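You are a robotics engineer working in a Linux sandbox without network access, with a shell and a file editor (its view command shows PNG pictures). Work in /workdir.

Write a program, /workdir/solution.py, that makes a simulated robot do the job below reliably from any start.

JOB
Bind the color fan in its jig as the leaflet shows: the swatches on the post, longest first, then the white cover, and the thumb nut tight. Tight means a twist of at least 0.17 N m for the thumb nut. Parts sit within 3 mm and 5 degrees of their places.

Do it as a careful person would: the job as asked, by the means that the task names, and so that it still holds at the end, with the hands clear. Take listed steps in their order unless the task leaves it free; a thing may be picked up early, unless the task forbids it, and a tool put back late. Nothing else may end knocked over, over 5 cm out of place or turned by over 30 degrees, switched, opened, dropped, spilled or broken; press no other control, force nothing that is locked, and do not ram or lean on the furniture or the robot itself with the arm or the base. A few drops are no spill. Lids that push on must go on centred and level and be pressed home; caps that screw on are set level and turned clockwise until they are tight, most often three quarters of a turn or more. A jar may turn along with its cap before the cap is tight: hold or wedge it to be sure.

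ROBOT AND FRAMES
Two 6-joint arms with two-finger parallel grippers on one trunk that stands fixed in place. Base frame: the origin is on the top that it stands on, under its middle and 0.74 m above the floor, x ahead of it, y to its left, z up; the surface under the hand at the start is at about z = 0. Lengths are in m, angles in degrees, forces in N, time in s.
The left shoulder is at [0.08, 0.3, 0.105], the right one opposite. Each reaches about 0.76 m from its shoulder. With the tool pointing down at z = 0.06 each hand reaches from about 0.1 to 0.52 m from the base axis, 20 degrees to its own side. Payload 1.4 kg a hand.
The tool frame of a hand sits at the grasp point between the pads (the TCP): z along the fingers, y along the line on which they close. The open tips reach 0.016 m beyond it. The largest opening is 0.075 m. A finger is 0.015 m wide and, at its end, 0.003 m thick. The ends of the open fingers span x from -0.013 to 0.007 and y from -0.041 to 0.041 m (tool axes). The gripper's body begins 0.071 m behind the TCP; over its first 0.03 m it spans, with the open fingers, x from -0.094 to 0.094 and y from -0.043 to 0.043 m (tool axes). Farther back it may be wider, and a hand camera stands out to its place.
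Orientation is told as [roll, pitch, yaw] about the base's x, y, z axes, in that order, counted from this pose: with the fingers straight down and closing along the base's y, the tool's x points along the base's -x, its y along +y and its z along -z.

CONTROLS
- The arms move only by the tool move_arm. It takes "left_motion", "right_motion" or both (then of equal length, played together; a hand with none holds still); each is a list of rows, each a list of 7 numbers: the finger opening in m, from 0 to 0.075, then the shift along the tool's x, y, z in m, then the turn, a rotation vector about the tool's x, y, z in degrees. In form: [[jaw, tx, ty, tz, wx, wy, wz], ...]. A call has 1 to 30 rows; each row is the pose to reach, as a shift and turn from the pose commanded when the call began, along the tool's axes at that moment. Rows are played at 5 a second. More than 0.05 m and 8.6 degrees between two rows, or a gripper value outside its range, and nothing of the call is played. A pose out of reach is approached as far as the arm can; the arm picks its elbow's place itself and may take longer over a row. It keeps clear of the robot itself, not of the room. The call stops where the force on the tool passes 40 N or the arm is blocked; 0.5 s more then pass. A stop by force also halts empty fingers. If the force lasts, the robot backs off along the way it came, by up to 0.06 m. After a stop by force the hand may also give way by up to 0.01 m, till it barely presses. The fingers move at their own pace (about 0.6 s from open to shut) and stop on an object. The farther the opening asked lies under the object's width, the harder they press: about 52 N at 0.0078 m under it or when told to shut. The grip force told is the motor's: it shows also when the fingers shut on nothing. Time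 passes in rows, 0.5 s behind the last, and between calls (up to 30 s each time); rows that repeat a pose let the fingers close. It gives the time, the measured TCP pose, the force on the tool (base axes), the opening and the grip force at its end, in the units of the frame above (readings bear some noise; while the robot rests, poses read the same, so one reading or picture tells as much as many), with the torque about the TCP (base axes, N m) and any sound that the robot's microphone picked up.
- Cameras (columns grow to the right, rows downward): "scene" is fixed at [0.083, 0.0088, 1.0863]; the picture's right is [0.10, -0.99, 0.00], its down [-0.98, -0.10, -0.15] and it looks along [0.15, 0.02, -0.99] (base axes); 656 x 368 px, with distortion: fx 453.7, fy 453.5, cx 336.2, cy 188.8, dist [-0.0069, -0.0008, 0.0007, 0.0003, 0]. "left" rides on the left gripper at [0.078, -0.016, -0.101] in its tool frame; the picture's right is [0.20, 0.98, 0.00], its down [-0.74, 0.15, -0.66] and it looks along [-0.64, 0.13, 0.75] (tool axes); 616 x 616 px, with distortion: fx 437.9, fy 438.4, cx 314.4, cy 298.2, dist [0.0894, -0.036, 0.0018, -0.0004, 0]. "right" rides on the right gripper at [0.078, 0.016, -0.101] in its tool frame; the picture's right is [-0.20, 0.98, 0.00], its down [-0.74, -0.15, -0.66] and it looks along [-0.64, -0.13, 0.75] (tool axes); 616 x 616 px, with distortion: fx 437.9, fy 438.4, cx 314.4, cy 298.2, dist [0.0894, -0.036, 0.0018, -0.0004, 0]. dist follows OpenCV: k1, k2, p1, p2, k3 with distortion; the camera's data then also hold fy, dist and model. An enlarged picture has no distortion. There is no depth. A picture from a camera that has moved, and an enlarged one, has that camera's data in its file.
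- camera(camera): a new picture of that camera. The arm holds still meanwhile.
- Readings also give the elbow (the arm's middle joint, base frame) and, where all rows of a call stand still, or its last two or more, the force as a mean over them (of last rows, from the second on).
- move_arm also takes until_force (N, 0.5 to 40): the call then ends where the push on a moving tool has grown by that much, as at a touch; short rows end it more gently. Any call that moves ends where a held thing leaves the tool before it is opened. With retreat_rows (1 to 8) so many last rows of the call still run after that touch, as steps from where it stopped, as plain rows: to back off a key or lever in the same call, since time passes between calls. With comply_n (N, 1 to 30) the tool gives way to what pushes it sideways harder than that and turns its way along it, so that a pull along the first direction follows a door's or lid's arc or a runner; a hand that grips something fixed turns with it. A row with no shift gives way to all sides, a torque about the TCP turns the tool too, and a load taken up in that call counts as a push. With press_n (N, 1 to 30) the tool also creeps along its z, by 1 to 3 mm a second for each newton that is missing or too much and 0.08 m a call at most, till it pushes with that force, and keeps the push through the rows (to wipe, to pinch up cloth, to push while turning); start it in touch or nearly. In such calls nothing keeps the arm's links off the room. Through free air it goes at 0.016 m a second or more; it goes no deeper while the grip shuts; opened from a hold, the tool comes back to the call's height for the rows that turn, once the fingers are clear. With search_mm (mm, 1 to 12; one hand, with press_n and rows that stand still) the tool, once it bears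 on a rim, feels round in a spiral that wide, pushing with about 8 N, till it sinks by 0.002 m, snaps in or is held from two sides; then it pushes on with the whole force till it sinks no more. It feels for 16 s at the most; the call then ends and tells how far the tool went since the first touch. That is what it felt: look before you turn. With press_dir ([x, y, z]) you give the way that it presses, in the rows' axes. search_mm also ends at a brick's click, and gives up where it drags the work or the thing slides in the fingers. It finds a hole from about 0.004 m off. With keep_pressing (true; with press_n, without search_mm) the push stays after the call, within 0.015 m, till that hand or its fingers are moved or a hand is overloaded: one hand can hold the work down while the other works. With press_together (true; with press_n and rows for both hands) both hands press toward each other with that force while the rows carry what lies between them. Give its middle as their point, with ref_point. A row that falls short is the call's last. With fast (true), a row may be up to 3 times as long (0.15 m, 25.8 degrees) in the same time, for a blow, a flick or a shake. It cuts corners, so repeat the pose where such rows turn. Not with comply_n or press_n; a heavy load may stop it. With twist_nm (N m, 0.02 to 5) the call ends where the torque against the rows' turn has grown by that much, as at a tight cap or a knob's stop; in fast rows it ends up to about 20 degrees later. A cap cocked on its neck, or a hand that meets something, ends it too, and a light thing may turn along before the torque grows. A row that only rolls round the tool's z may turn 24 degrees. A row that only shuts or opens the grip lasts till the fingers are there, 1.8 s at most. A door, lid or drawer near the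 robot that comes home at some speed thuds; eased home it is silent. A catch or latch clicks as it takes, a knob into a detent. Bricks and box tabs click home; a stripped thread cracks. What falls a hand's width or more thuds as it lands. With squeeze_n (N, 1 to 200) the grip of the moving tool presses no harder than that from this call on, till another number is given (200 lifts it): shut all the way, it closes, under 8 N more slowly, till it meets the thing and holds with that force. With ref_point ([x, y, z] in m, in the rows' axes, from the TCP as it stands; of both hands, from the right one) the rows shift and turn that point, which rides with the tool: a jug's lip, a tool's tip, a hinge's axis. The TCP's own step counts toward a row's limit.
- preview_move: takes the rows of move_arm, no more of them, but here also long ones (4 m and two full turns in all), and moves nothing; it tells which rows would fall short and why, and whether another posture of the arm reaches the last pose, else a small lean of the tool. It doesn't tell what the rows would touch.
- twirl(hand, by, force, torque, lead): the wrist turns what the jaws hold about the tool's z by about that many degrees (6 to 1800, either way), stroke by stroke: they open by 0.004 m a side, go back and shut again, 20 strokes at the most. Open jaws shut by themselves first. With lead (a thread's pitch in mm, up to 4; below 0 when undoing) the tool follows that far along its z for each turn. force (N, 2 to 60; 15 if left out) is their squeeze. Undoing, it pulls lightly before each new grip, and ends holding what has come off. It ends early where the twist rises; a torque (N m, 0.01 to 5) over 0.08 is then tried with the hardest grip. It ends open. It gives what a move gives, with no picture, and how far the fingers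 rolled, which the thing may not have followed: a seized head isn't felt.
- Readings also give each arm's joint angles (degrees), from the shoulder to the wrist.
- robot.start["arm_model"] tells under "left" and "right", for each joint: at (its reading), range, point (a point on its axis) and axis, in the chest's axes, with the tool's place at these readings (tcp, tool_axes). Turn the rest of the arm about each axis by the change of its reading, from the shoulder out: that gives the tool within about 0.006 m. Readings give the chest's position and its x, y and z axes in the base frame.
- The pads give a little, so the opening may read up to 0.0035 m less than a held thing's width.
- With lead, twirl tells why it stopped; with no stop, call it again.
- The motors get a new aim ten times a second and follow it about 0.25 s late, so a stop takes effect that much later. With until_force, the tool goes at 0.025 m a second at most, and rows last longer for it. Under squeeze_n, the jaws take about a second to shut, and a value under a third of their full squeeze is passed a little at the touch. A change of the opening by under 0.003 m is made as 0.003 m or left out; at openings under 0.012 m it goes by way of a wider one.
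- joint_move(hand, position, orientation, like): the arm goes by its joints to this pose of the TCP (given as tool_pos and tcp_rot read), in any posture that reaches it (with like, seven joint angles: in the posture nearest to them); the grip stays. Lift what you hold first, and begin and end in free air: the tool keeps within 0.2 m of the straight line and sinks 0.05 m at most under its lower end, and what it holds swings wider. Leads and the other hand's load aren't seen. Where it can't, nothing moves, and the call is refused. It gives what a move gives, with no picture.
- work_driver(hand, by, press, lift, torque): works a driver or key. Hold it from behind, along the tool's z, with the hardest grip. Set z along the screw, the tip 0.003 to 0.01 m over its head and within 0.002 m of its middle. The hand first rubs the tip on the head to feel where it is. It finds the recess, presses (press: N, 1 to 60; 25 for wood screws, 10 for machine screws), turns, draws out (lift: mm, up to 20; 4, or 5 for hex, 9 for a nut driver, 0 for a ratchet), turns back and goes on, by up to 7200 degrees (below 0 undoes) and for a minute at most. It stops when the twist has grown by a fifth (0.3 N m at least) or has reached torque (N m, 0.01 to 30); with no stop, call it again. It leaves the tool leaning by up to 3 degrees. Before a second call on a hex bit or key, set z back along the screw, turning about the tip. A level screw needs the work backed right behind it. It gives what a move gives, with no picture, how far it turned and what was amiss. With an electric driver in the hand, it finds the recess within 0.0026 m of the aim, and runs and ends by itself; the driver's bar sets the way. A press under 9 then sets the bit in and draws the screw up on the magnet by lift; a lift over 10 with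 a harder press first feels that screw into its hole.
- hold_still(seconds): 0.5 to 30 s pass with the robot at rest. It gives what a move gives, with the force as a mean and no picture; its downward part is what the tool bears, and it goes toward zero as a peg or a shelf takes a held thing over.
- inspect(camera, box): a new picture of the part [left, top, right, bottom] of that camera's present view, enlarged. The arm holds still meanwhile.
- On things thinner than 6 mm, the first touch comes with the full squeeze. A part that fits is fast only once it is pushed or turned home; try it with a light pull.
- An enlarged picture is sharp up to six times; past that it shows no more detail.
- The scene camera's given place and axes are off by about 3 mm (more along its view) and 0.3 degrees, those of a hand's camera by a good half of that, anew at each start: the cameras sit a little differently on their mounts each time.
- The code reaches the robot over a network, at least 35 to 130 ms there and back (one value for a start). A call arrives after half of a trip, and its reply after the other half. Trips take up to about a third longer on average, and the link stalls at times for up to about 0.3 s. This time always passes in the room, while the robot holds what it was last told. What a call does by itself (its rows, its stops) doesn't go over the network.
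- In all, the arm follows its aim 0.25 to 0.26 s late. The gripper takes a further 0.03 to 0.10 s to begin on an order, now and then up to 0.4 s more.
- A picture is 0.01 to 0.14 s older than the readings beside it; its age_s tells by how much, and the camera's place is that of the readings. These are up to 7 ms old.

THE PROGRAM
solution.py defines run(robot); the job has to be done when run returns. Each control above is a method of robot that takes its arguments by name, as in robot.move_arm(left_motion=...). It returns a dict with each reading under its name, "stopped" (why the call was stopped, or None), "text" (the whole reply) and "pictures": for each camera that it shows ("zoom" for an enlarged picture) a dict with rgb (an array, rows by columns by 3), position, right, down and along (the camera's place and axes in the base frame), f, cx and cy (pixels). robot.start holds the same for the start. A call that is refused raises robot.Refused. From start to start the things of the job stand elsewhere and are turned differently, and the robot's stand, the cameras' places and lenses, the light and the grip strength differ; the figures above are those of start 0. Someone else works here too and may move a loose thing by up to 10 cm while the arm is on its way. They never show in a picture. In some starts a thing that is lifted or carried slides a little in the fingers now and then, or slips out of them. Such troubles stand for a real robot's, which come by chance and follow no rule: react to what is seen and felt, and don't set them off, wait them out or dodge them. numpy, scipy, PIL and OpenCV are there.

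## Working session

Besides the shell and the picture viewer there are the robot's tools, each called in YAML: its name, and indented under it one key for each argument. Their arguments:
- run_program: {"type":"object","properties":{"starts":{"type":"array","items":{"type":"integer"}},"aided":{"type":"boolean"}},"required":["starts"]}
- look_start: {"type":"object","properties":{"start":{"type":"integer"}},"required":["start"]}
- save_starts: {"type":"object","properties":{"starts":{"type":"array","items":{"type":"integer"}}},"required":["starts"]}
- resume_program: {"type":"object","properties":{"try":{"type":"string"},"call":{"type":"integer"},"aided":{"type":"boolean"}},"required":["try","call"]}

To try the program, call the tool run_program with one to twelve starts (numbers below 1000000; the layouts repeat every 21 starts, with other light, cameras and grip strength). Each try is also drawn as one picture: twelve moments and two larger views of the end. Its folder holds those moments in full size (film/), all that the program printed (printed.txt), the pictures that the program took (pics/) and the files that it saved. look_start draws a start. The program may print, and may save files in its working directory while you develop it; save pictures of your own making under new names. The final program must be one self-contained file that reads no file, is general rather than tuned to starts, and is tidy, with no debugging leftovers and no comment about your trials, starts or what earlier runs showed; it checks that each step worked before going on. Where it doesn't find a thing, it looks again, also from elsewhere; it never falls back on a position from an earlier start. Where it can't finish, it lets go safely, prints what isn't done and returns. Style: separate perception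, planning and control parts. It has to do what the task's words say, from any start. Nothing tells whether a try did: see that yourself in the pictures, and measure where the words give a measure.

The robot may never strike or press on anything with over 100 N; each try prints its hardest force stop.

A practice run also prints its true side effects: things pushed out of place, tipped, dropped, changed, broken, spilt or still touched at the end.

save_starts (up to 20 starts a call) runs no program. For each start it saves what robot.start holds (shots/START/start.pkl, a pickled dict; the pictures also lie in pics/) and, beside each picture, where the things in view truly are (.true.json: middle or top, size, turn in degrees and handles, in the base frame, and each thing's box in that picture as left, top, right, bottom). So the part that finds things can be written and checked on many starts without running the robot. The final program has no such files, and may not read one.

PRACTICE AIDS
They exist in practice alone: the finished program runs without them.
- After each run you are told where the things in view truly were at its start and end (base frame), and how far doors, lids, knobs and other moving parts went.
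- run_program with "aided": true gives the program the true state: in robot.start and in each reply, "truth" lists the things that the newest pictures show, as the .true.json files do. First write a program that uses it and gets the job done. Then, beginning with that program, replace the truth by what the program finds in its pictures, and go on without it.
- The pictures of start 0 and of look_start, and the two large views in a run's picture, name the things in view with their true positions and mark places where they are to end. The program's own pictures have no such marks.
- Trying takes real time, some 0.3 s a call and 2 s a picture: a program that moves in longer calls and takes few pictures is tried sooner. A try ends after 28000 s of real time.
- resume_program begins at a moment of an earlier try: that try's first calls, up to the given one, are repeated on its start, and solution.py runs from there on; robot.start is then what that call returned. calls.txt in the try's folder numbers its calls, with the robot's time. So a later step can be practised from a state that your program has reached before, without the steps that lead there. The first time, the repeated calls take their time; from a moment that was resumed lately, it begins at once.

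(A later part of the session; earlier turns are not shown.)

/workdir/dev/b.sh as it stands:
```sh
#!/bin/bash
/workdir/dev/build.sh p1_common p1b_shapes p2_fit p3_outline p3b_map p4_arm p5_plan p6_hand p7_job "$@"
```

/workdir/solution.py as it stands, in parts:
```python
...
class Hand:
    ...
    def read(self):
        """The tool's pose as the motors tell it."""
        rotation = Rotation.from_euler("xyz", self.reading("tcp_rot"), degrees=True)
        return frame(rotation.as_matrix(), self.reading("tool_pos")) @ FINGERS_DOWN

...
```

```bash
cd /workdir; for d in runs/044_*; do echo "== $d"; grep -h "Trouble\|STRAIN\|SHOVED\|searched\|false lead\|SEATED False\|Traceback" $d/log.txt | cut -c1-130; done; ls runs/044_start129; cat runs/044_start129/printed.txt | head
```

```text
== runs/044_start129
#44 searched red swatch jig (268 -16 0.0 y-89.0 l0.0) yellow(163 183 12.0 y-84.0 l0.0) green(427 -365 12.0 y-118.0 l0.0) blue(228 
Trouble: the yellow swatch has to be taken in another way.
Trouble: the blue swatch has to be taken in another way.
#270 searched thumb nut jig (268 -16 0.0 y-89.0 l0.0) brass(129 -463 0.0 y150.0 l0.0)
Trouble: stopped in row 9 (right hand): the held thing left the tool; the commanded pose is now the measured one.
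Trouble: the thumb nut has to be taken in another way.
Trouble: stopped in row 5 (right hand): the held thing left the tool; the commanded pose is now the measured one.
 false lead thumb nut [ 372. -381.   12.]
Trouble: the thumb nut lies where no hand can take it.
#342 searched thumb nut jig (268 -16 0.0 y-89.0 l0.0) brass(155 -396 0.0 y150.0 l0.0)
Trouble: the thumb nut has to be taken in another way.
 #520 STRAIN 0.35 free [0.08, 0.13, 0.07, 0.1, 0.07, 0.12, 0.03, 0.07, 0.06, 0.06, 0.07, 0.11]
== runs/044_start200
Trouble: the red swatch has to be taken in another way.
 #387 STRAIN 0.32 free [0.05, 0.09, 0.06, 0.03, 0.08, 0.06, 0.05, 0.04, 0.05, 0.04, 0.06, 0.1]
== runs/044_start201
 #395 STRAIN 0.34 free [0.09, 0.06, 0.07, 0.1, 0.03, 0.09, 0.08, -0.01, 0.08, 0.03, 0.05, 0.11]
== runs/044_start202
Trouble: the blue swatch has to be taken in another way.
 #362 STRAIN 0.32 free [0.12, 0.07, 0.11, 0.1, 0.1, 0.04, 0.1, 0.09, 0.06, 0.09, 0.08, 0.23]
== runs/044_start203
Trouble: the thumb nut has to be taken in another way.
 #361 STRAIN 0.35 free [0.04, 0.06, 0.06, 0.09, -0.01, 0.06, 0.11, 0.06, 0.05, 0.05, 0.01]
== runs/044_start204
#202 searched white cover jig (309 -67 0.0 y-90.0 l0.0) brass(409 -125 0.0 y90.0 l0.0) white(169 -375 12.0 y-96.0 l0.0)
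 #378 STRAIN 0.33 free [0.08, 0.08, 0.09, 0.09, 0.08, 0.11, 0.08, 0.08, 0.08, 0.09, 0.07]
== runs/044_start205
Trouble: the blue swatch has to be taken in another way.
#200 searched white cover jig (271 -70 0.0 y-90.0 l0.0) brass(177 -146 0.0 y150.0 l0.0) white(189 -363 12.0 y-102.0 l0.0)
 #401 STRAIN 0.37 free [0.08, 0.03, 0.05, 0.07, 0.09, 0.07, 0.04, 0.06, 0.04, -0.01, 0.08, 0.05]
== runs/044_start206
 #373 STRAIN 0.35 free [0.11, 0.07, 0.07, 0.08, 0.09, 0.08, 0.0, 0.05, 0.09, 0.07, 0.12]
== runs/044_start207
Trouble: the yellow swatch has to be taken in another way.
 #401 STRAIN 0.35 free [0.01, 0.05, 0.07, 0.07, 0.09, 0.08, 0.07, 0.07, 0.1, 0.05, 0.08, 0.18]
== runs/044_start208
Trouble: the red swatch has to be taken in another way.
 #387 STRAIN 0.35 free [0.07, 0.02, 0.05, 0.07, 0.04, 0.1, 0.06, 0.1, 0.04, 0.05, 0.09, 0.12]
== runs/044_start210
 #378 STRAIN 0.12 free [0.07, 0.06, 0.08, 0.06, 0.09, 0.1, 0.07, 0.09, 0.07, 0.1, 0.11, 0.14]
 #399 STRAIN 0.34 free [0.07, 0.06, 0.08, 0.06, 0.09, 0.1, 0.07, 0.09, 0.07, 0.1, 0.11, 0.14]
== runs/044_start61
 #346 STRAIN 0.35 free [0.08, 0.09, 0.1, 0.06, 0.09, -0.03, 0.07, 0.08, 0.07, 0.06, 0.1, 0.08]
calls.log
calls.txt
film
film.png
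log.txt
p0.png
p1.png
p10.png
p100.png
p101.png
p102.png
p103.png
p104.png
p105.png
p106.png
p107.png
p108.png
p109.png
p11.png
p110.png
p111.png
p112.png
p113.png
p114.png
p115.png
p116.png
p117.png
p118.png
p119.png
p12.png
p120.png
p121.png
p122.png
p123.png
p124.png
p125.png
p126.png
p127.png
p128.png
p129.png
p13.png
p130.png
p131.png
p132.png
p133.png
p134.png
p135.png
p136.png
p137.png
p138.png
p139.png
p14.png
p140.png
p141.png
p142.png
p143.png
p144.png
p145.png
p146.png
p147.png
p148.png
p149.png
p15.png
p150.png
p151.png
p152.png
p153.png
p154.png
p155.png
p156.png
p157.png
p158.png
p159.png
p16.png
p160.png
p161.png
p162.png
p163.png
p164.png
p165.png
p166.png
p167.png
p168.png
p169.png
p17.png
p170.png
p171.png
p172.png
p173.png
p174.png
p175.png
p176.png
p177.png
p18.png
p19.png
p2.png
p20.png
p21.png
p22.png
p23.png
p24.png
p25.png
p26.png
p27.png
p28.png
p29.png
p3.png
p30.png
p31.png
p32.png
p33.png
p34.png
p35.png
p36.png
p37.png
p38.png
p39.png
p4.png
p40.png
p41.png
p42.png
p43.png
p44.png
p45.png
p46.png
p47.png
p48.png
p49.png
p5.png
p50.png
p51.png
p52.png
p53.png
p54.png
p55.png
p56.png
p57.png
p58.png
p59.png
p6.png
p60.png
p61.png
p62.png
p63.png
p64.png
p65.png
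p66.png
p67.png
p68.png
p69.png
p7.png
p70.png
p71.png
p72.png
p73.png
p74.png
p75.png
p76.png
p77.png
p78.png
p79.png
p8.png
p80.png
p81.png
p82.png
p83.png
p84.png
p85.png
p86.png
p87.png
p88.png
p89.png
p9.png
p90.png
p91.png
p92.png
p93.png
p94.png
p95.png
p96.png
p97.png
p98.png
p99.png
pics
pics.pkl
printed.txt
solution.py
states.pkl
 SEATED True thumb nut [  0.25   0.56  -0.35 | -0.24 -0.40 -0.05] p177 0.93 br 18/18 ho 21/24 si 59/63 t=822
The fan is bound and its nut is tight.
real time 1220
```

View /workdir/runs/044_start129/film.png

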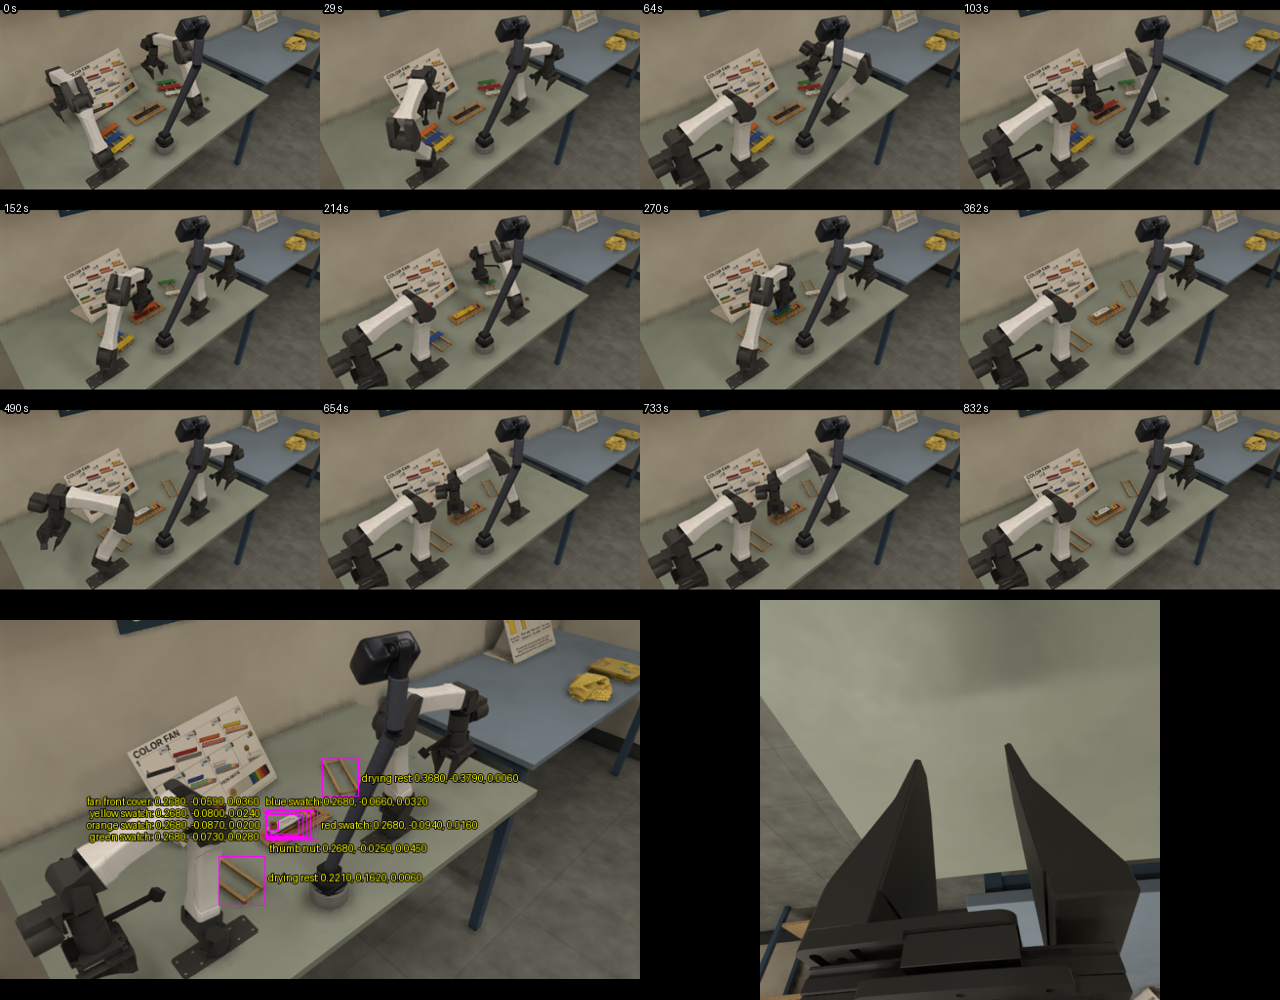

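```bash
cd /workdir; sed -n '/#270 searched/,/TIGHTEN/p' runs/044_start129/log.txt | cut -c1-170; cat dev/c.sh
```

```text
#270 searched thumb nut jig (268 -16 0.0 y-89.0 l0.0) brass(129 -463 0.0 y150.0 l0.0)
#270 PLAN thumb nut right x0 h-120 p-0 r0 d-3.9 
 locate p95 (127 -471 3.4 y0.6 l1.0) 0.98 br 17/17 ho 24/24 si 61/63
  nut p96 (127 -472 3.9 y3.3 l2.1) 1.00 br 17/17 ho 24/24 si 63/63
 follow (125 -467 1.7 y150.0 l0.6) tips [-1.5 -0.4 24.6] p97 0.85 br 18/18 ho 11/24 si 60/63
 follow (126 -467 1.6 y150.1 l1.0) tips [ 0.3  0.  10.9] p98 0.84 br 18/18 ho 10/24 si 60/63
 follow (126 -467 1.5 y150.1 l1.2) tips [0.9 1.1 4. ] p99 0.87 br 18/18 ho 12/24 si 61/63
 gripped z 3.4
 held [  0.63  -0.03  19.45 depth -3.2 p101 1.00 br 13/13 ho 24/24 si 31/31
Trouble: stopped in row 9 (right hand): the held thing left the tool; the commanded pose is now the measured one.
#287 PLAN thumb nut right x0 h-180 p-0 r0 d-3.9 
 locate p102 (293 -481 12.9 y-44.2 l89.0) 0.93 br 45/49 ho 21/24 si 62/64
  nut p103 (292 -480 14.0 y-104.1 l89.0) 0.98 br 47/49 ho 23/24 si 64/64
Trouble: the thumb nut has to be taken in another way.
#291 PLAN thumb nut right x1 h-76 p70 r-0 d-2.1 (378 -57 4.5 y-137.2 l30.0)
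 locate p104 (290 -480 13.3 y-129.9 l90.2) 0.75 br 30/39 ho 10/24 si 60/71
  nut p105 (290 -480 13.8 y-126.8 l90.2) 0.99 br 39/39 ho 24/24 si 70/71
 follow (291 -481 11.9 y-111.4 l90.0) tips [  0.7 -17.9   8.9] p106 0.73 br 27/39 ho 9/24 si 62/71
 follow (291 -481 11.9 y-111.3 l90.3) tips [ 1.6 -3.8  6.6] p107 0.85 br 33/39 ho 19/24 si 61/70
 follow (291 -481 12.3 y-111.4 l90.2) tips [1.6 3.7 7.8] p108 0.87 br 32/39 ho 19/24 si 65/71
 gripped z 15.4
 held [  8.82   0.03  14.20 depth -2.5 p110 0.99 br 30/31 ho 24/24 si 37/37
Trouble: stopped in row 5 (right hand): the held thing left the tool; the commanded pose is now the measured one.
#307 PLAN thumb nut None
 false lead thumb nut [ 372. -381.   12.]
Trouble: the thumb nut lies where no hand can take it.
overview 5 pics jig (268 -16 0.0 y-89.0 l0.0) leaflet (465 -4 0.0 y12.6 l0.0) 
#342 searched thumb nut jig (268 -16 0.0 y-89.0 l0.0) brass(155 -396 0.0 y150.0 l0.0)
#342 PLAN thumb nut right x0 h130 p-0 r0 d-3.9 
 locate p124 (158 -393 11.6 y-80.3 l89.1) 0.76 br 17/23 ho 11/24 si 62/72
  nut p125 (158 -393 12.5 y-29.2 l89.2) 1.00 br 22/22 ho 24/24 si 71/71
Trouble: the thumb nut has to be taken in another way.
#346 PLAN thumb nut right x-0 h-90 p55 r0 d-1.2 (379 -59 2.4 y-149.2 l15.0)
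 locate p126 (158 -393 11.8 y-118.2 l89.1) 0.94 si 67/71
  nut p127 (159 -393 12.4 y170.3 l88.9) 0.99 si 70/71
 follow (158 -393 11.3 y163.8 l89.5) tips [  1.3 -20.4   5.6] p128 0.97 si 69/71
 follow (158 -393 11.4 y163.8 l89.4) tips [-0.1 -4.4  4.6] p129 0.90 si 63/70
 follow (158 -393 12.2 y163.9 l89.1) tips [-0.7  4.9  5.4] p130 0.96 si 67/70
 gripped z 13.7
 held [  6.90  -0.20  14.33 depth -0.1 p132 0.97 si 33/34
#368 PLAN thumb nut right x0 h70 p-0 r0 d-3.9 
 locate p133 (380 -59 -0.6 y0.4 l0.7) 0.94 br 16/16 ho 24/24 si 57/63
  nut p134 (379 -58 -1.0 y-0.3 l0.6) 1.00 br 16/16 ho 24/24 si 63/63
 follow (378 -57 -1.3 y-149.2 l0.1) tips [-0.6  2.4 31.5] p135 0.94 br 18/18 ho 20/24 si 61/63
 follow (378 -57 -1.4 y-149.2 l0.4) tips [ 0.9  0.8 11.2] p136 0.86 br 18/18 ho 13/24 si 59/63
 follow (378 -57 -1.4 y-149.2 l0.4) tips [-0.4 -0.8  4.6] p137 0.83 br 18/18 ho 9/24 si 60/63
 gripped z -1.6
 held [  0.84   0.09  19.24 depth -3.2 p139 1.00 br 13/13 ho 24/24 si 31/31
 #385 post [ -4.75  -0.11  69.20 | -0.11  0.56 -54.96] lag [0. 0. 0.] held [ 0.8  0.1 19.2] jig [0.6 0.3 0.6] | p140 0.99 br 13/13 ho 24/24 si 29/30 | p140 0.98 en 41/43 
 #387 post [  0.27  -1.95  58.44 |  0.19 -0.10 -55.21] lag [-1.3 -1.1  1.3] held [ 0.8  0.1 19.2] jig [1.5 0.9 0.5] | p141 0.99 br 13/13 ho 24/24 si 29/30 | p141 0.99 en 
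 #389 post [ -0.31   0.24  52.46 |  0.17  0.40 -55.35] lag [-0.5 -0.8  3.6] held [ 0.8  0.1 19.2] jig [1.5 1.  0.5] | p142 0.99 br 13/13 ho 24/24 si 29/30 | p142 0.99 en 
 #390 nudged [ -0.28   0.27  43.97 |  0.17  0.30 -55.25] lag [-0.2 -0.6  7.5]
TIGHTEN at 390 [ -0.28   0.27  43.97 |  0.17  0.30 -55.25] lag [-0.2 -0.6  7.5]
#!/bin/bash
# usage: c.sh run first last
sed -n "$2,$3p" /workdir/runs/$1/calls.log | sed -e 's/stopped in row/ROW/g; s/ (the readings are from after the stop)//; s/; the commanded pose is now the measured one//g; s/^ *[0-9.]* //; s/move_arm //; s/ T \[[^]]*\]//' | cut -c1-${4:-260}
```

```bash
cd /workdir; dev/b.sh; awk 'length>120{print FILENAME": "FNR": "length}' solution.py; grep -n "open(\|pickle\|imwrite\|print(\|truth\|import " solution.py; python - <<'E'
import ast,re,collections
src=open('/workdir/solution.py').read(); t=ast.parse(src)
words=collections.Counter(re.findall(r'[A-Za-z_]\w*',re.sub(r'#.*','',src)))
defs=[]
for n in ast.walk(t):
    if isinstance(n,(ast.FunctionDef,ast.ClassDef)): defs.append(n.name)
for n in t.body:
    if isinstance(n,ast.Assign):
        for x in n.targets:
            defs+= [y.id for y in ast.walk(x) if isinstance(y,ast.Name)]
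print('unused',[d for d in defs if words[d]<2 and not d.startswith('__')])
print('dups',[d for d,c in collections.Counter([n.name for n in t.body if isinstance(n,(ast.FunctionDef,ast.ClassDef))]).items() if c>1])
for f in ast.walk(t):
    if isinstance(f,ast.FunctionDef):
        st={y.id for y in ast.walk(f) if isinstance(y,ast.Name) and isinstance(y.ctx,ast.Store)}|{a.arg for a in f.args.args}
        ld={y.id for y in ast.walk(f) if isinstance(y,ast.Name) and isinstance(y.ctx,ast.Load)}
        u=st-ld-{'_','self'}
        if u: print(f.name,u)
import builtins
glob={y.id for y in ast.walk(t) if isinstance(y,ast.Name) and isinstance(y.ctx,ast.Store)}|set(defs)|{a.arg for f in ast.walk(t) if isinstance(f,ast.arguments) for a in f.args+f.kwonlyargs+[x for x in (f.vararg,f.kwarg) if x]}|{(a.asname or a.name).split('.')[0] for n in ast.walk(t) if isinstance(n,(ast.Import,ast.ImportFrom)) for a in n.names}|{n.name for n in ast.walk(t) if isinstance(n,ast.ExceptHandler)}
print('undefined',{y.id for y in ast.walk(t) if isinstance(y,ast.Name) and y.id not in glob and not hasattr(builtins,y.id)})
E
wc solution.py; cat dev/p1_common.py
```

```text
built 2166
7:import functools
8:import heapq
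9:import itertools
10:from collections import namedtuple
12:import cv2
13:import numpy as np
14:from scipy.spatial.transform import Rotation
2140:                print(f"Trouble: {trouble}.")
2162:        print(f"Giving up: {impasse}.")
2166:    print(f"Not done: {', '.join(missing)}." if missing else "The fan is bound and its nut is tight.")
unused ['run']
dups []
leaflet_outline {'reach', 'eye'}
blobs {'labels'}
undefined set()
  2166  12929 107179 solution.py
"""Bind a color fan: swatches and cover onto the post of the jig, then the thumb nut.

The file has four parts: geometry, perception, planning and control.
Lengths are in metres; angles are in degrees where nothing else is said.
Poses are 4 x 4 matrices; a_in_b is the pose of a in the frame of b.
"""
import functools
import heapq
import itertools
from collections import namedtuple

import cv2
import numpy as np
from scipy.spatial.transform import Rotation

# --------------------------------------------------------------------------------------
# Geometry
# --------------------------------------------------------------------------------------

X, Y, Z = np.eye(3)
FINGERS_DOWN = np.diag([-1.0, 1.0, -1.0, 1.0])


def frame(rotation=np.eye(3), position=(0, 0, 0)):
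    pose = np.eye(4)
    pose[:3, :3], pose[:3, 3] = rotation, position
    return pose


def shift(x=0.0, y=0.0, z=0.0):
    return frame(position=(x, y, z))


def turn(axis, degrees):
    return frame(Rotation.from_rotvec(np.asarray(axis) * np.radians(degrees)).as_matrix())


def flat(position, yaw):
    """A level pose."""
    return shift(*position) @ turn(Z, yaw)


def inverse(pose):
    return frame(pose[:3, :3].T, -pose[:3, :3].T @ pose[:3, 3])


def carry(pose, points):
    return np.asarray(points) @ pose[:3, :3].T + pose[:3, 3]


def from_step(step):
    """The pose given by a shift and a rotation vector in radians."""
    return frame(Rotation.from_rotvec(step[3:]).as_matrix(), step[:3])


def to_step(pose):
    return np.r_[pose[:3, 3], Rotation.from_matrix(pose[:3, :3]).as_rotvec()]


def gap_between(a, b):
    """Distance and angle between two poses."""
    step = to_step(inverse(a) @ b)
    return np.linalg.norm(step[:3]), np.degrees(np.linalg.norm(step[3:]))


def blend(a, b, share):
    return a @ from_step(to_step(inverse(a) @ b) * share)


def yaw_of(pose):
    return np.degrees(np.arctan2(pose[1, 0], pose[0, 0]))


def lean_of(pose):
    """Angle between the pose's z and the vertical."""
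    return np.degrees(np.arccos(np.clip(pose[2, 2], -1, 1)))


def wrap(degrees):
    return (degrees + 180) % 360 - 180


def unit(vectors):
    return vectors / np.maximum(np.linalg.norm(vectors, axis=-1, keepdims=True), 1e-12)


def box_corners(xs, ys, zs):
    return np.array(list(itertools.product(xs, ys, zs)), float)


def circle(radius, count=24):
    angles = np.linspace(0, 2 * np.pi, count, endpoint=False)
    return radius * np.c_[np.cos(angles), np.sin(angles), np.zeros(count)]


def spread(position, tilt, yaw):
    """Covariance of a pose: position in metres (one number or three), angles in degrees."""
    return np.diag(np.r_[np.ones(3) * position, np.radians([tilt, tilt, yaw])] ** 2)


def in_axes_of(pose, covariance):
    """A covariance that is given along the map's axes, along those of a pose."""
    axes = np.kron(np.eye(2), pose[:3, :3])
    return axes.T @ covariance @ axes
```

```bash
cd /workdir; cat dev/p3b_map.py dev/p1b_shapes.py
```

```text
# --------------------------------------------------------------------------------------
# Perception: measuring things
# --------------------------------------------------------------------------------------

ROUGH = (0.018, 0.012, 0.008, 0.005, 0.003, 0.002, 0.001, 0.001)
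COARSE = (0.008, 0.005, 0.003, 0.002, 0.001, 0.001)
FINE = (0.003, 0.002, 0.001, 0.0007)


def tiles_of(picture):
    """Regions of the scene camera's picture that, enlarged, show the arms' reach at 0.8 px a millimetre."""
    size = np.array(picture.rgb.shape[1::-1])
    points = carry(inverse(picture.pose), box_corners((0.02, 0.75), (-0.75, 0.55), (0,)))
    pixels = np.clip(picture.pixels(points), 0, size)
    low, high = pixels.min(0), pixels.max(0)
    tile = size / np.clip(800 * points[:, 2].mean() / picture.focal[0], 1, 6)
    starts = [np.linspace(a, b - width, int(np.ceil((b - a) / width - 0.1))) if b - a > width else [max(0, b - width)]
              for a, b, width in zip(low, high, tile)]
    return [[int(u), int(v), int(u + tile[0]), int(v + tile[1])] for u, v in itertools.product(*starts)]


def measure_mount(picture, mount, gap):
    """The camera's true pose in the tool's frame, from an enlarged picture of the fingertips."""
    fit = fit_outline(picture, fingertip_outline(gap), inverse(mount), spread(0.0015, 0.03, 0.03),
                      (0.004, 0.002, 0.001, 0.0005))
    return inverse(fit.pose) if agreement(fit) > 0.6 else mount


def measure_leaflet(picture):
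    """The leaflet's pose from a picture of the scene camera; None if too little of it is seen."""
    guess = inverse(picture.pose) @ find_leaflet(picture)
    fits = [fit_outline(picture, leaflet_outline, guess @ shift(*offset), spread((0.02, 0.02, 0.001), 0.2, 3),
                        (0.025, 0.015, 0.008, 0.004))
            for offset in box_corners((0, -0.03, -0.06, 0.03), 0.04 * np.arange(-3, 4), (0,))]
    fit = max(fits, key=lambda fit: rating(fit, 0.3))
    pose = picture.pose @ fit.pose
    return flat((*pose[:2, 3], 0), yaw_of(pose)) if rating(fit, 0.3) > 25 else None


def measure_part(picture, part, guess, covariance, reaches=FINE, hidden=None):
    """Fit a part near a guess. Both poses are in the map's frame."""
    outline = part_outline(part, picture.table_colour)
    fit = fit_outline(picture, outline, inverse(picture.pose) @ guess, covariance, reaches, hidden=hidden)
    return fit._replace(pose=picture.pose @ fit.pose)


def measure_nut(picture, guess):
    """Fit the nut near a guess, in whichever way it may lie there."""
    place, from_middle = shift(*carry(guess, middle_of(NUT))), shift(*-middle_of(NUT))
    turns = [(0, 0), (0, 180), *itertools.product(range(0, 360, 30), (50, 90))]
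    poses = [guess] + [place @ turn(Z, yaw) @ turn(Y, lean) @ from_middle for yaw, lean in turns]
    fits = sorted((measure_part(picture, NUT, pose, spread(0.008, 8, 4), COARSE) for pose in poses), key=rating)[-4:]
    fits += [measure_part(picture, NUT, pose, spread(0.003, 4, 4), (0.0014, 0.001, 0.001, 0.0007))
             for pose in poses[:3] + [fit.pose for fit in fits]]
    return max(fits, key=rating)


def is_plain(picture, part, fit):
    """Whether the picture bears out a fit: the sides, an end or the hole, and the colour."""
    colour = colour_share(picture, part, inverse(picture.pose) @ fit.pose, picture.table_colour)
    if part is NUT:
        return agreement(fit) > 0.65 and colour > 0.6
    return agreement(fit, "side") > 0.55 and max(agreement(fit, "end"), agreement(fit, "hole")) > 0.5 and colour > 0.4


def track_part(picture, part, pose, doubt, reaches=FINE):
    """Fit a part where it is expected, or failing that a little way off. None if it is not seen there."""
    fits = (measure_part(picture, part, pose, *search) for search in ((doubt, reaches), (spread(0.008, 8, 4), COARSE)))
    return next((fit for fit in fits if is_plain(picture, part, fit)), None)


def has_moved(picture, before, after):
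    """Whether two poses of a part differ in what a picture tells well: across the view, and in their turn."""
    across = np.cross(unit(before[:3, 3] - picture.pose[:3, 3]), (after - before)[:3, 3])
    return np.linalg.norm(across) > 0.0006 or gap_between(before, after)[1] > 1.5


def region_round(picture, point, size):
    """A square region of the picture round a point of the map."""
    limit = np.array(picture.rgb.shape[1::-1]) - size
    corner = np.clip(picture.pixels(carry(inverse(picture.pose), point)) - size / 2, 0, limit).astype(int)
    return [*corner.tolist(), *(corner + size).tolist()]


def measure_jig(picture, guess, covariance, stack, reaches=FINE, hidden=None):
    """Fit the jig near a guess; None if too little of it is seen there."""
    bodies = [body_of(part) + part.seat * Z for part in stack]
    fits = []
    for along in reaches[0] * np.array([0, -1, 1, -2, 2]):
        fits.append(fit_outline(picture, jig_outline, inverse(picture.pose) @ guess @ shift(along),
                                covariance, reaches, bodies, hidden))
        if agreement(fits[-1], "end", "pin") > 0.8:
            break
    fit = max(fits, key=lambda fit: agreement(fit, "end", "pin"))
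    ends = sum(fit.expected.get(kind, 0) for kind in ("end", "pin"))
    if agreement(fit) < 0.6 or sum(fit.found.values()) < 25 or (ends > 15 and agreement(fit, "end", "pin") < 0.5):
        return None
    return fit._replace(pose=picture.pose @ fit.pose)


# --------------------------------------------------------------------------------------
# Perception: the map
# --------------------------------------------------------------------------------------

class Map:
    """Where the things were last seen."""

    def __init__(self):
        self.jig = self.leaflet = None
        self.loose = {}   # parts that are not on the post yet, with their poses
        self.rests = {}   # the poses in which swatches lay on the drying rests
        self.stack = []   # parts on the post
        self.false_leads = []  # parts with the places where they were sought in vain
        self.nut_height = POST_TOP  # the least that the nut has had on the post

    @property
    def nut_is_threaded(self):
        return self.nut_height < NUT.seat + 0.004

    def is_on_post(self, part, pose):
        """Whether a part in this pose has the post in its hole."""
        if part is NUT and self.nut_is_threaded:
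            return True
        x, y, z = carry(inverse(self.jig), pose[:3, 3])
        return np.hypot(x, y) < 0.006 and z < entry_of(part) and lean_of(pose) < 15

    def add_to_stack(self, part):
        self.stack.append(part)
        del self.loose[part]

    def give_up_place(self, part):
        self.false_leads.append((part, carry(self.loose.pop(part), middle_of(part))))

    def hide_leaflet(self, picture):
        if self.leaflet is not None:
            picture.hide([carry(self.leaflet, leaflet_body())], 0.01)

    def read_overview(self, pictures):
        """Take in pictures of the scene camera; where they overlap, the earlier ones count."""
        tables = [np.median([picture.table_colour for picture in pictures], 0)] * len(pictures)
        for picture in pictures:
            self.hide_leaflet(picture)
        self.read_view(TopView(pictures, tables, (0.3, 0, 0.015), 0.8, 0.0015))

    def read_picture(self, picture):
        """Take in a picture of a hand's camera."""
        self.hide_leaflet(picture)
        eye, ray = picture.pose[:3, 3], picture.pose[:3, 2]
        centre = eye + ray * eye[2] / max(-ray[2], 0.7)
        self.read_view(TopView([picture], [picture.table_colour], (*centre[:2], 0.015), 0.3, 0.0015))

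    def read_view(self, view):
        view.ignore(box_corners((-1, 0.03), (-1, 1), (0,)))  # behind the arms
        if self.jig is None:
            self.jig = find_jig(view)
        for part in PARTS:
            if part in self.stack:
                continue
            score, pose = self.match(view, part, [place for other, place in self.false_leads if other is part])
            if score > 0.6:
                self.loose[part] = shift(z=(0 if part is NUT else RAIL_TOP) - pose[2, 3]) @ pose
                if part is not NUT:
                    self.rests.setdefault(part, self.loose[part])

    def match(self, view, part, shunned=()):
        """find_part; the search for the nut leaves out the swatches whose colours are like brass."""
        if part is NUT:
            for swatch in (swatch for swatch in SWATCHES if swatch.colour in ("orange", "yellow")):
                pose, margin = (self.jig, 0.008) if swatch in self.stack else (self.loose.get(swatch), 0.022)
                if pose is not None:
                    points, outward = rim_of(swatch)
                    view.ignore(carry(pose, points + margin * outward))
        return find_part(view, part, shunned)

    def locate_jig(self, picture):
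        """Fit the jig round its mapped place, as it is mapped and end for end. Gives a Fit or None for each."""
        self.hide_leaflet(picture)
        middle = carry(self.jig, (np.mean(PLATE_X), 0, POCKET_TOP))
        found = find_jig(TopView([picture], [picture.table_colour], middle, 0.2, 0.0015))
        guesses = [self.jig]
        if found is not None:
            guesses.append(min(found, found @ END_FOR_END, key=lambda pose: gap_between(pose, self.jig)[1]))
        fits = [[measure_jig(picture, guess @ way, spread(0.02, 5, 5), self.stack, ROUGH) for guess in guesses]
                for way in (np.eye(4), END_FOR_END)]
        return [max(filter(None, some), key=rating, default=None) for some in fits]

    def locate(self, picture, part):
        """Look for a part round its last place, lying at any height or leaning. Gives a Fit or None."""
        self.hide_leaflet(picture)
        last = self.loose[part]
        centre = carry(last, middle_of(part))

        def guesses():
            yield last
            for height in (last[2, 3], 0.0, 0.014, 0.028, 0.042):
                view = TopView([picture], [picture.table_colour], (*centre[:2], height + part.height), 0.18, 0.0012)
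                yield self.match(view, part)[1]

        fits = []
        for pose in guesses():
            if pose is not None:
                fit = measure_nut(picture, pose) if part is NUT \
                    else measure_part(picture, part, pose, spread(0.008, 8, 4), COARSE)
                if is_plain(picture, part, fit):
                    fits.append(fit)
                    if agreement(fit) > 0.9 and agreement(fit, "hole") > 0.5:
                        break
        return max(fits, key=lambda fit: agreement(fit) - gap_between(fit.pose, at_rest(part, fit.pose))[1] / 200,
                   default=None)

    def note_part(self, part, pose):
        """Keep a measured pose. Tells whether the part lies flat on the table or on a rest."""
        rest = at_rest(part, pose)
        height = ((pose - rest) @ shift(*middle_of(part)))[2, 3]
        support = RAIL_TOP if height > RAIL_TOP / 2 and part is not NUT else 0.0
        lies_flat = gap_between(pose, rest)[1] < (12 if part is NUT else 4) and -0.012 < height - support < 0.007 \
            and not self.is_on_post(part, pose)
        self.loose[part] = shift(z=support) @ rest if lies_flat else pose
        if lies_flat and support:
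            self.rests[part] = self.loose[part]
        return lies_flat


# --------------------------------------------------------------------------------------
# Geometry: the shapes of the things and of the hand
# --------------------------------------------------------------------------------------

# A part is a rounded prism. Its frame sits on its underside, on the axis of its hole, with x
# toward its label; `back` is the way from the hole to the nearer end, `seat` its place's height.
# The nut's wheel stands on a narrower collar, which is `foot` high.
Part = namedtuple("Part", "name colour length back width height corner seat foot", defaults=[0.0])
SWATCHES = [Part(name, name.split()[0], length, 0.017, 0.034, 0.004, 0.006, 0.014 + 0.004 * i)
            for i, (name, length) in enumerate([
                ("red swatch", 0.170), ("orange swatch", 0.156), ("yellow swatch", 0.142),
                ("green swatch", 0.128), ("blue swatch", 0.114), ("white cover", 0.100)])]
COVER = SWATCHES[-1]
NUT = Part("thumb nut", "brass", 0.0248, 0.0124, 0.0248, 0.015, 0.0124, 0.038, 0.0039)
PARTS = SWATCHES + [NUT]
HOLE_RADIUS, COLLAR_BORE = 0.0033, 0.0042
Drum = namedtuple("Drum", "radius low high")
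COLLAR, WHEEL = Drum(0.0092, 0.0, NUT.foot), Drum(NUT.corner, NUT.foot, NUT.height)

# The jig's frame sits on the table under the post, with x toward the labels.
PLATE_X, PLATE_Y, PLATE_TOP, PLATE_BEVEL = (-0.040, 0.190), 0.045, 0.010, 0.0012
POCKET_X, POCKET_Y, POCKET_TOP = (-0.01755, 0.1676), 0.01755, 0.0134
SCREWS = [np.array([x, y, 0.0107]) for x in (-0.030, 0.180) for y in (-0.035, 0.035)]
PINS = [np.array([0.072, y, 0.0]) for y in (-0.0215, 0.0215)]
PIN_RADIUS, PIN_TOP, PIN_TOP_RADIUS = 0.004, 0.043, 0.00205
END_FOR_END = flat((sum(PLATE_X), 0, 0), 180)
POST_RADIUS, POST_TOP = 0.003, 0.046
POST_STEP = 0.036   # here the shank ends and the thinner thread begins

# The rails of a drying rest cross under a swatch, this far to either side of its middle.
RAIL_OFFSET, RAIL_WIDTH, RAIL_TOP = 0.030, 0.010, 0.012

# The leaflet's frame sits at the middle of its foot, with x toward its back.
LEAFLET_WIDTH, LEAFLET_TOP, LEAFLET_DEPTH = 0.42, (0.150, 0.265), 0.195

# The mast that stands on the trunk leans backward.
MAST = np.vstack([box_corners(*[(-0.035, 0.035)] * 3) + end for end in ((0.01, 0, 0.04), (-0.23, 0, 0.77))])

# Cross-sections of a finger in the tool's frame: z, the two ends in x, the thickness.
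FINGER = np.array([(0.016, -0.0055, 0.0055, 0.003), (-0.010, -0.027, 0.007, 0.007),
                   (-0.035, -0.050, 0.009, 0.017), (-0.050, -0.075, 0.010, 0.026),
                   (-0.062, -0.085, 0.010, 0.028)])
TIP = FINGER[0, 0]
WIDE_OPEN = 0.075


def rim_of(part, pitch=0.002):
    """Points round a part's underside, and the outward directions there."""
    x0, x1 = part.corner - part.back, part.length - part.back - part.corner
    y = part.width / 2 - part.corner
    centres = np.array([(x1, y, 0), (x0, y, 0), (x0, -y, 0), (x1, -y, 0)])
    count = max(2, int(np.pi / 2 * part.corner / pitch * 1.5))
    arcs = np.roll(circle(1.0, 8 * count), -1, 0)[::2].reshape(4, count, 3)
    points, outward = [], []
    for start, end, arc, side in zip(centres, np.roll(centres, -1, 0), arcs, (Y, -X, -Y, X)):
        count = int(np.linalg.norm(end - start) / pitch + 0.5)
        line = start + (np.arange(count)[:, None] + 0.5) / max(count, 1) * (end - start)
        points += [start + part.corner * arc, line + part.corner * side]
        outward += [arc, np.tile(side, (count, 1))]
    return np.vstack(points), np.vstack(outward)


def entry_of(part):
    """The height under which a part is surely on the post; the nut soon stops on the thread."""
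    return POST_TOP - (0.0012 if part is NUT else 0.003)


def body_of(part):
    rim = rim_of(part, 0.006)[0]
    collar = [circle(COLLAR.radius, 12)] if part is NUT else []
    return np.vstack([rim + part.foot * Z, rim + part.height * Z, *collar])


def middle_of(part):
    """The middle of a swatch or of the nut's wheel, in the part's frame."""
    return np.array([part.length / 2 - part.back, 0, (part.foot + part.height) / 2])


def has_fallen(part, pose):
    """Whether this is the nut, lying on its side or upside down."""
    return part is NUT and lean_of(pose) > 30


def grounded(part, pose):
    """A pose, moved up or down until the part touches the table."""
    return shift(z=-carry(pose, body_of(part))[:, 2].min()) @ pose


def at_rest(part, pose):
    """How a part comes to lie on the table from this pose; the nut also rests on its rim or upside down."""
    lean = lean_of(pose)
    settling = turn(unit(np.cross(Z, pose[:3, 2])), (90 * round(lean / 90) if part is NUT else 0) - lean)
    middle = shift(*carry(pose, middle_of(part)))
    return grounded(part, middle @ settling @ inverse(middle) @ pose)


def leaflet_body():
    section = [(0, 0), LEAFLET_TOP, (LEAFLET_DEPTH, 0)]
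    return np.array([(x, side * LEAFLET_WIDTH / 2, z) for x, z in section for side in (-1, 1)])


def gripper_bodies(gap):
    """Convex bodies, in the tool's frame, that cover the fingers and their slide."""
    bodies = [box_corners((-0.090, 0.008), np.linspace(-0.045, 0.045, 5), (-0.066, -0.080))]
    for side in (-1, 1):
        rings = [box_corners((x0, x1), side * (gap / 2 + np.array([0, thick])), (z,))
                 for z, x0, x1, thick in FINGER]
        bodies += [np.vstack(pair) for pair in zip(rings, rings[1:])]
    return bodies
```

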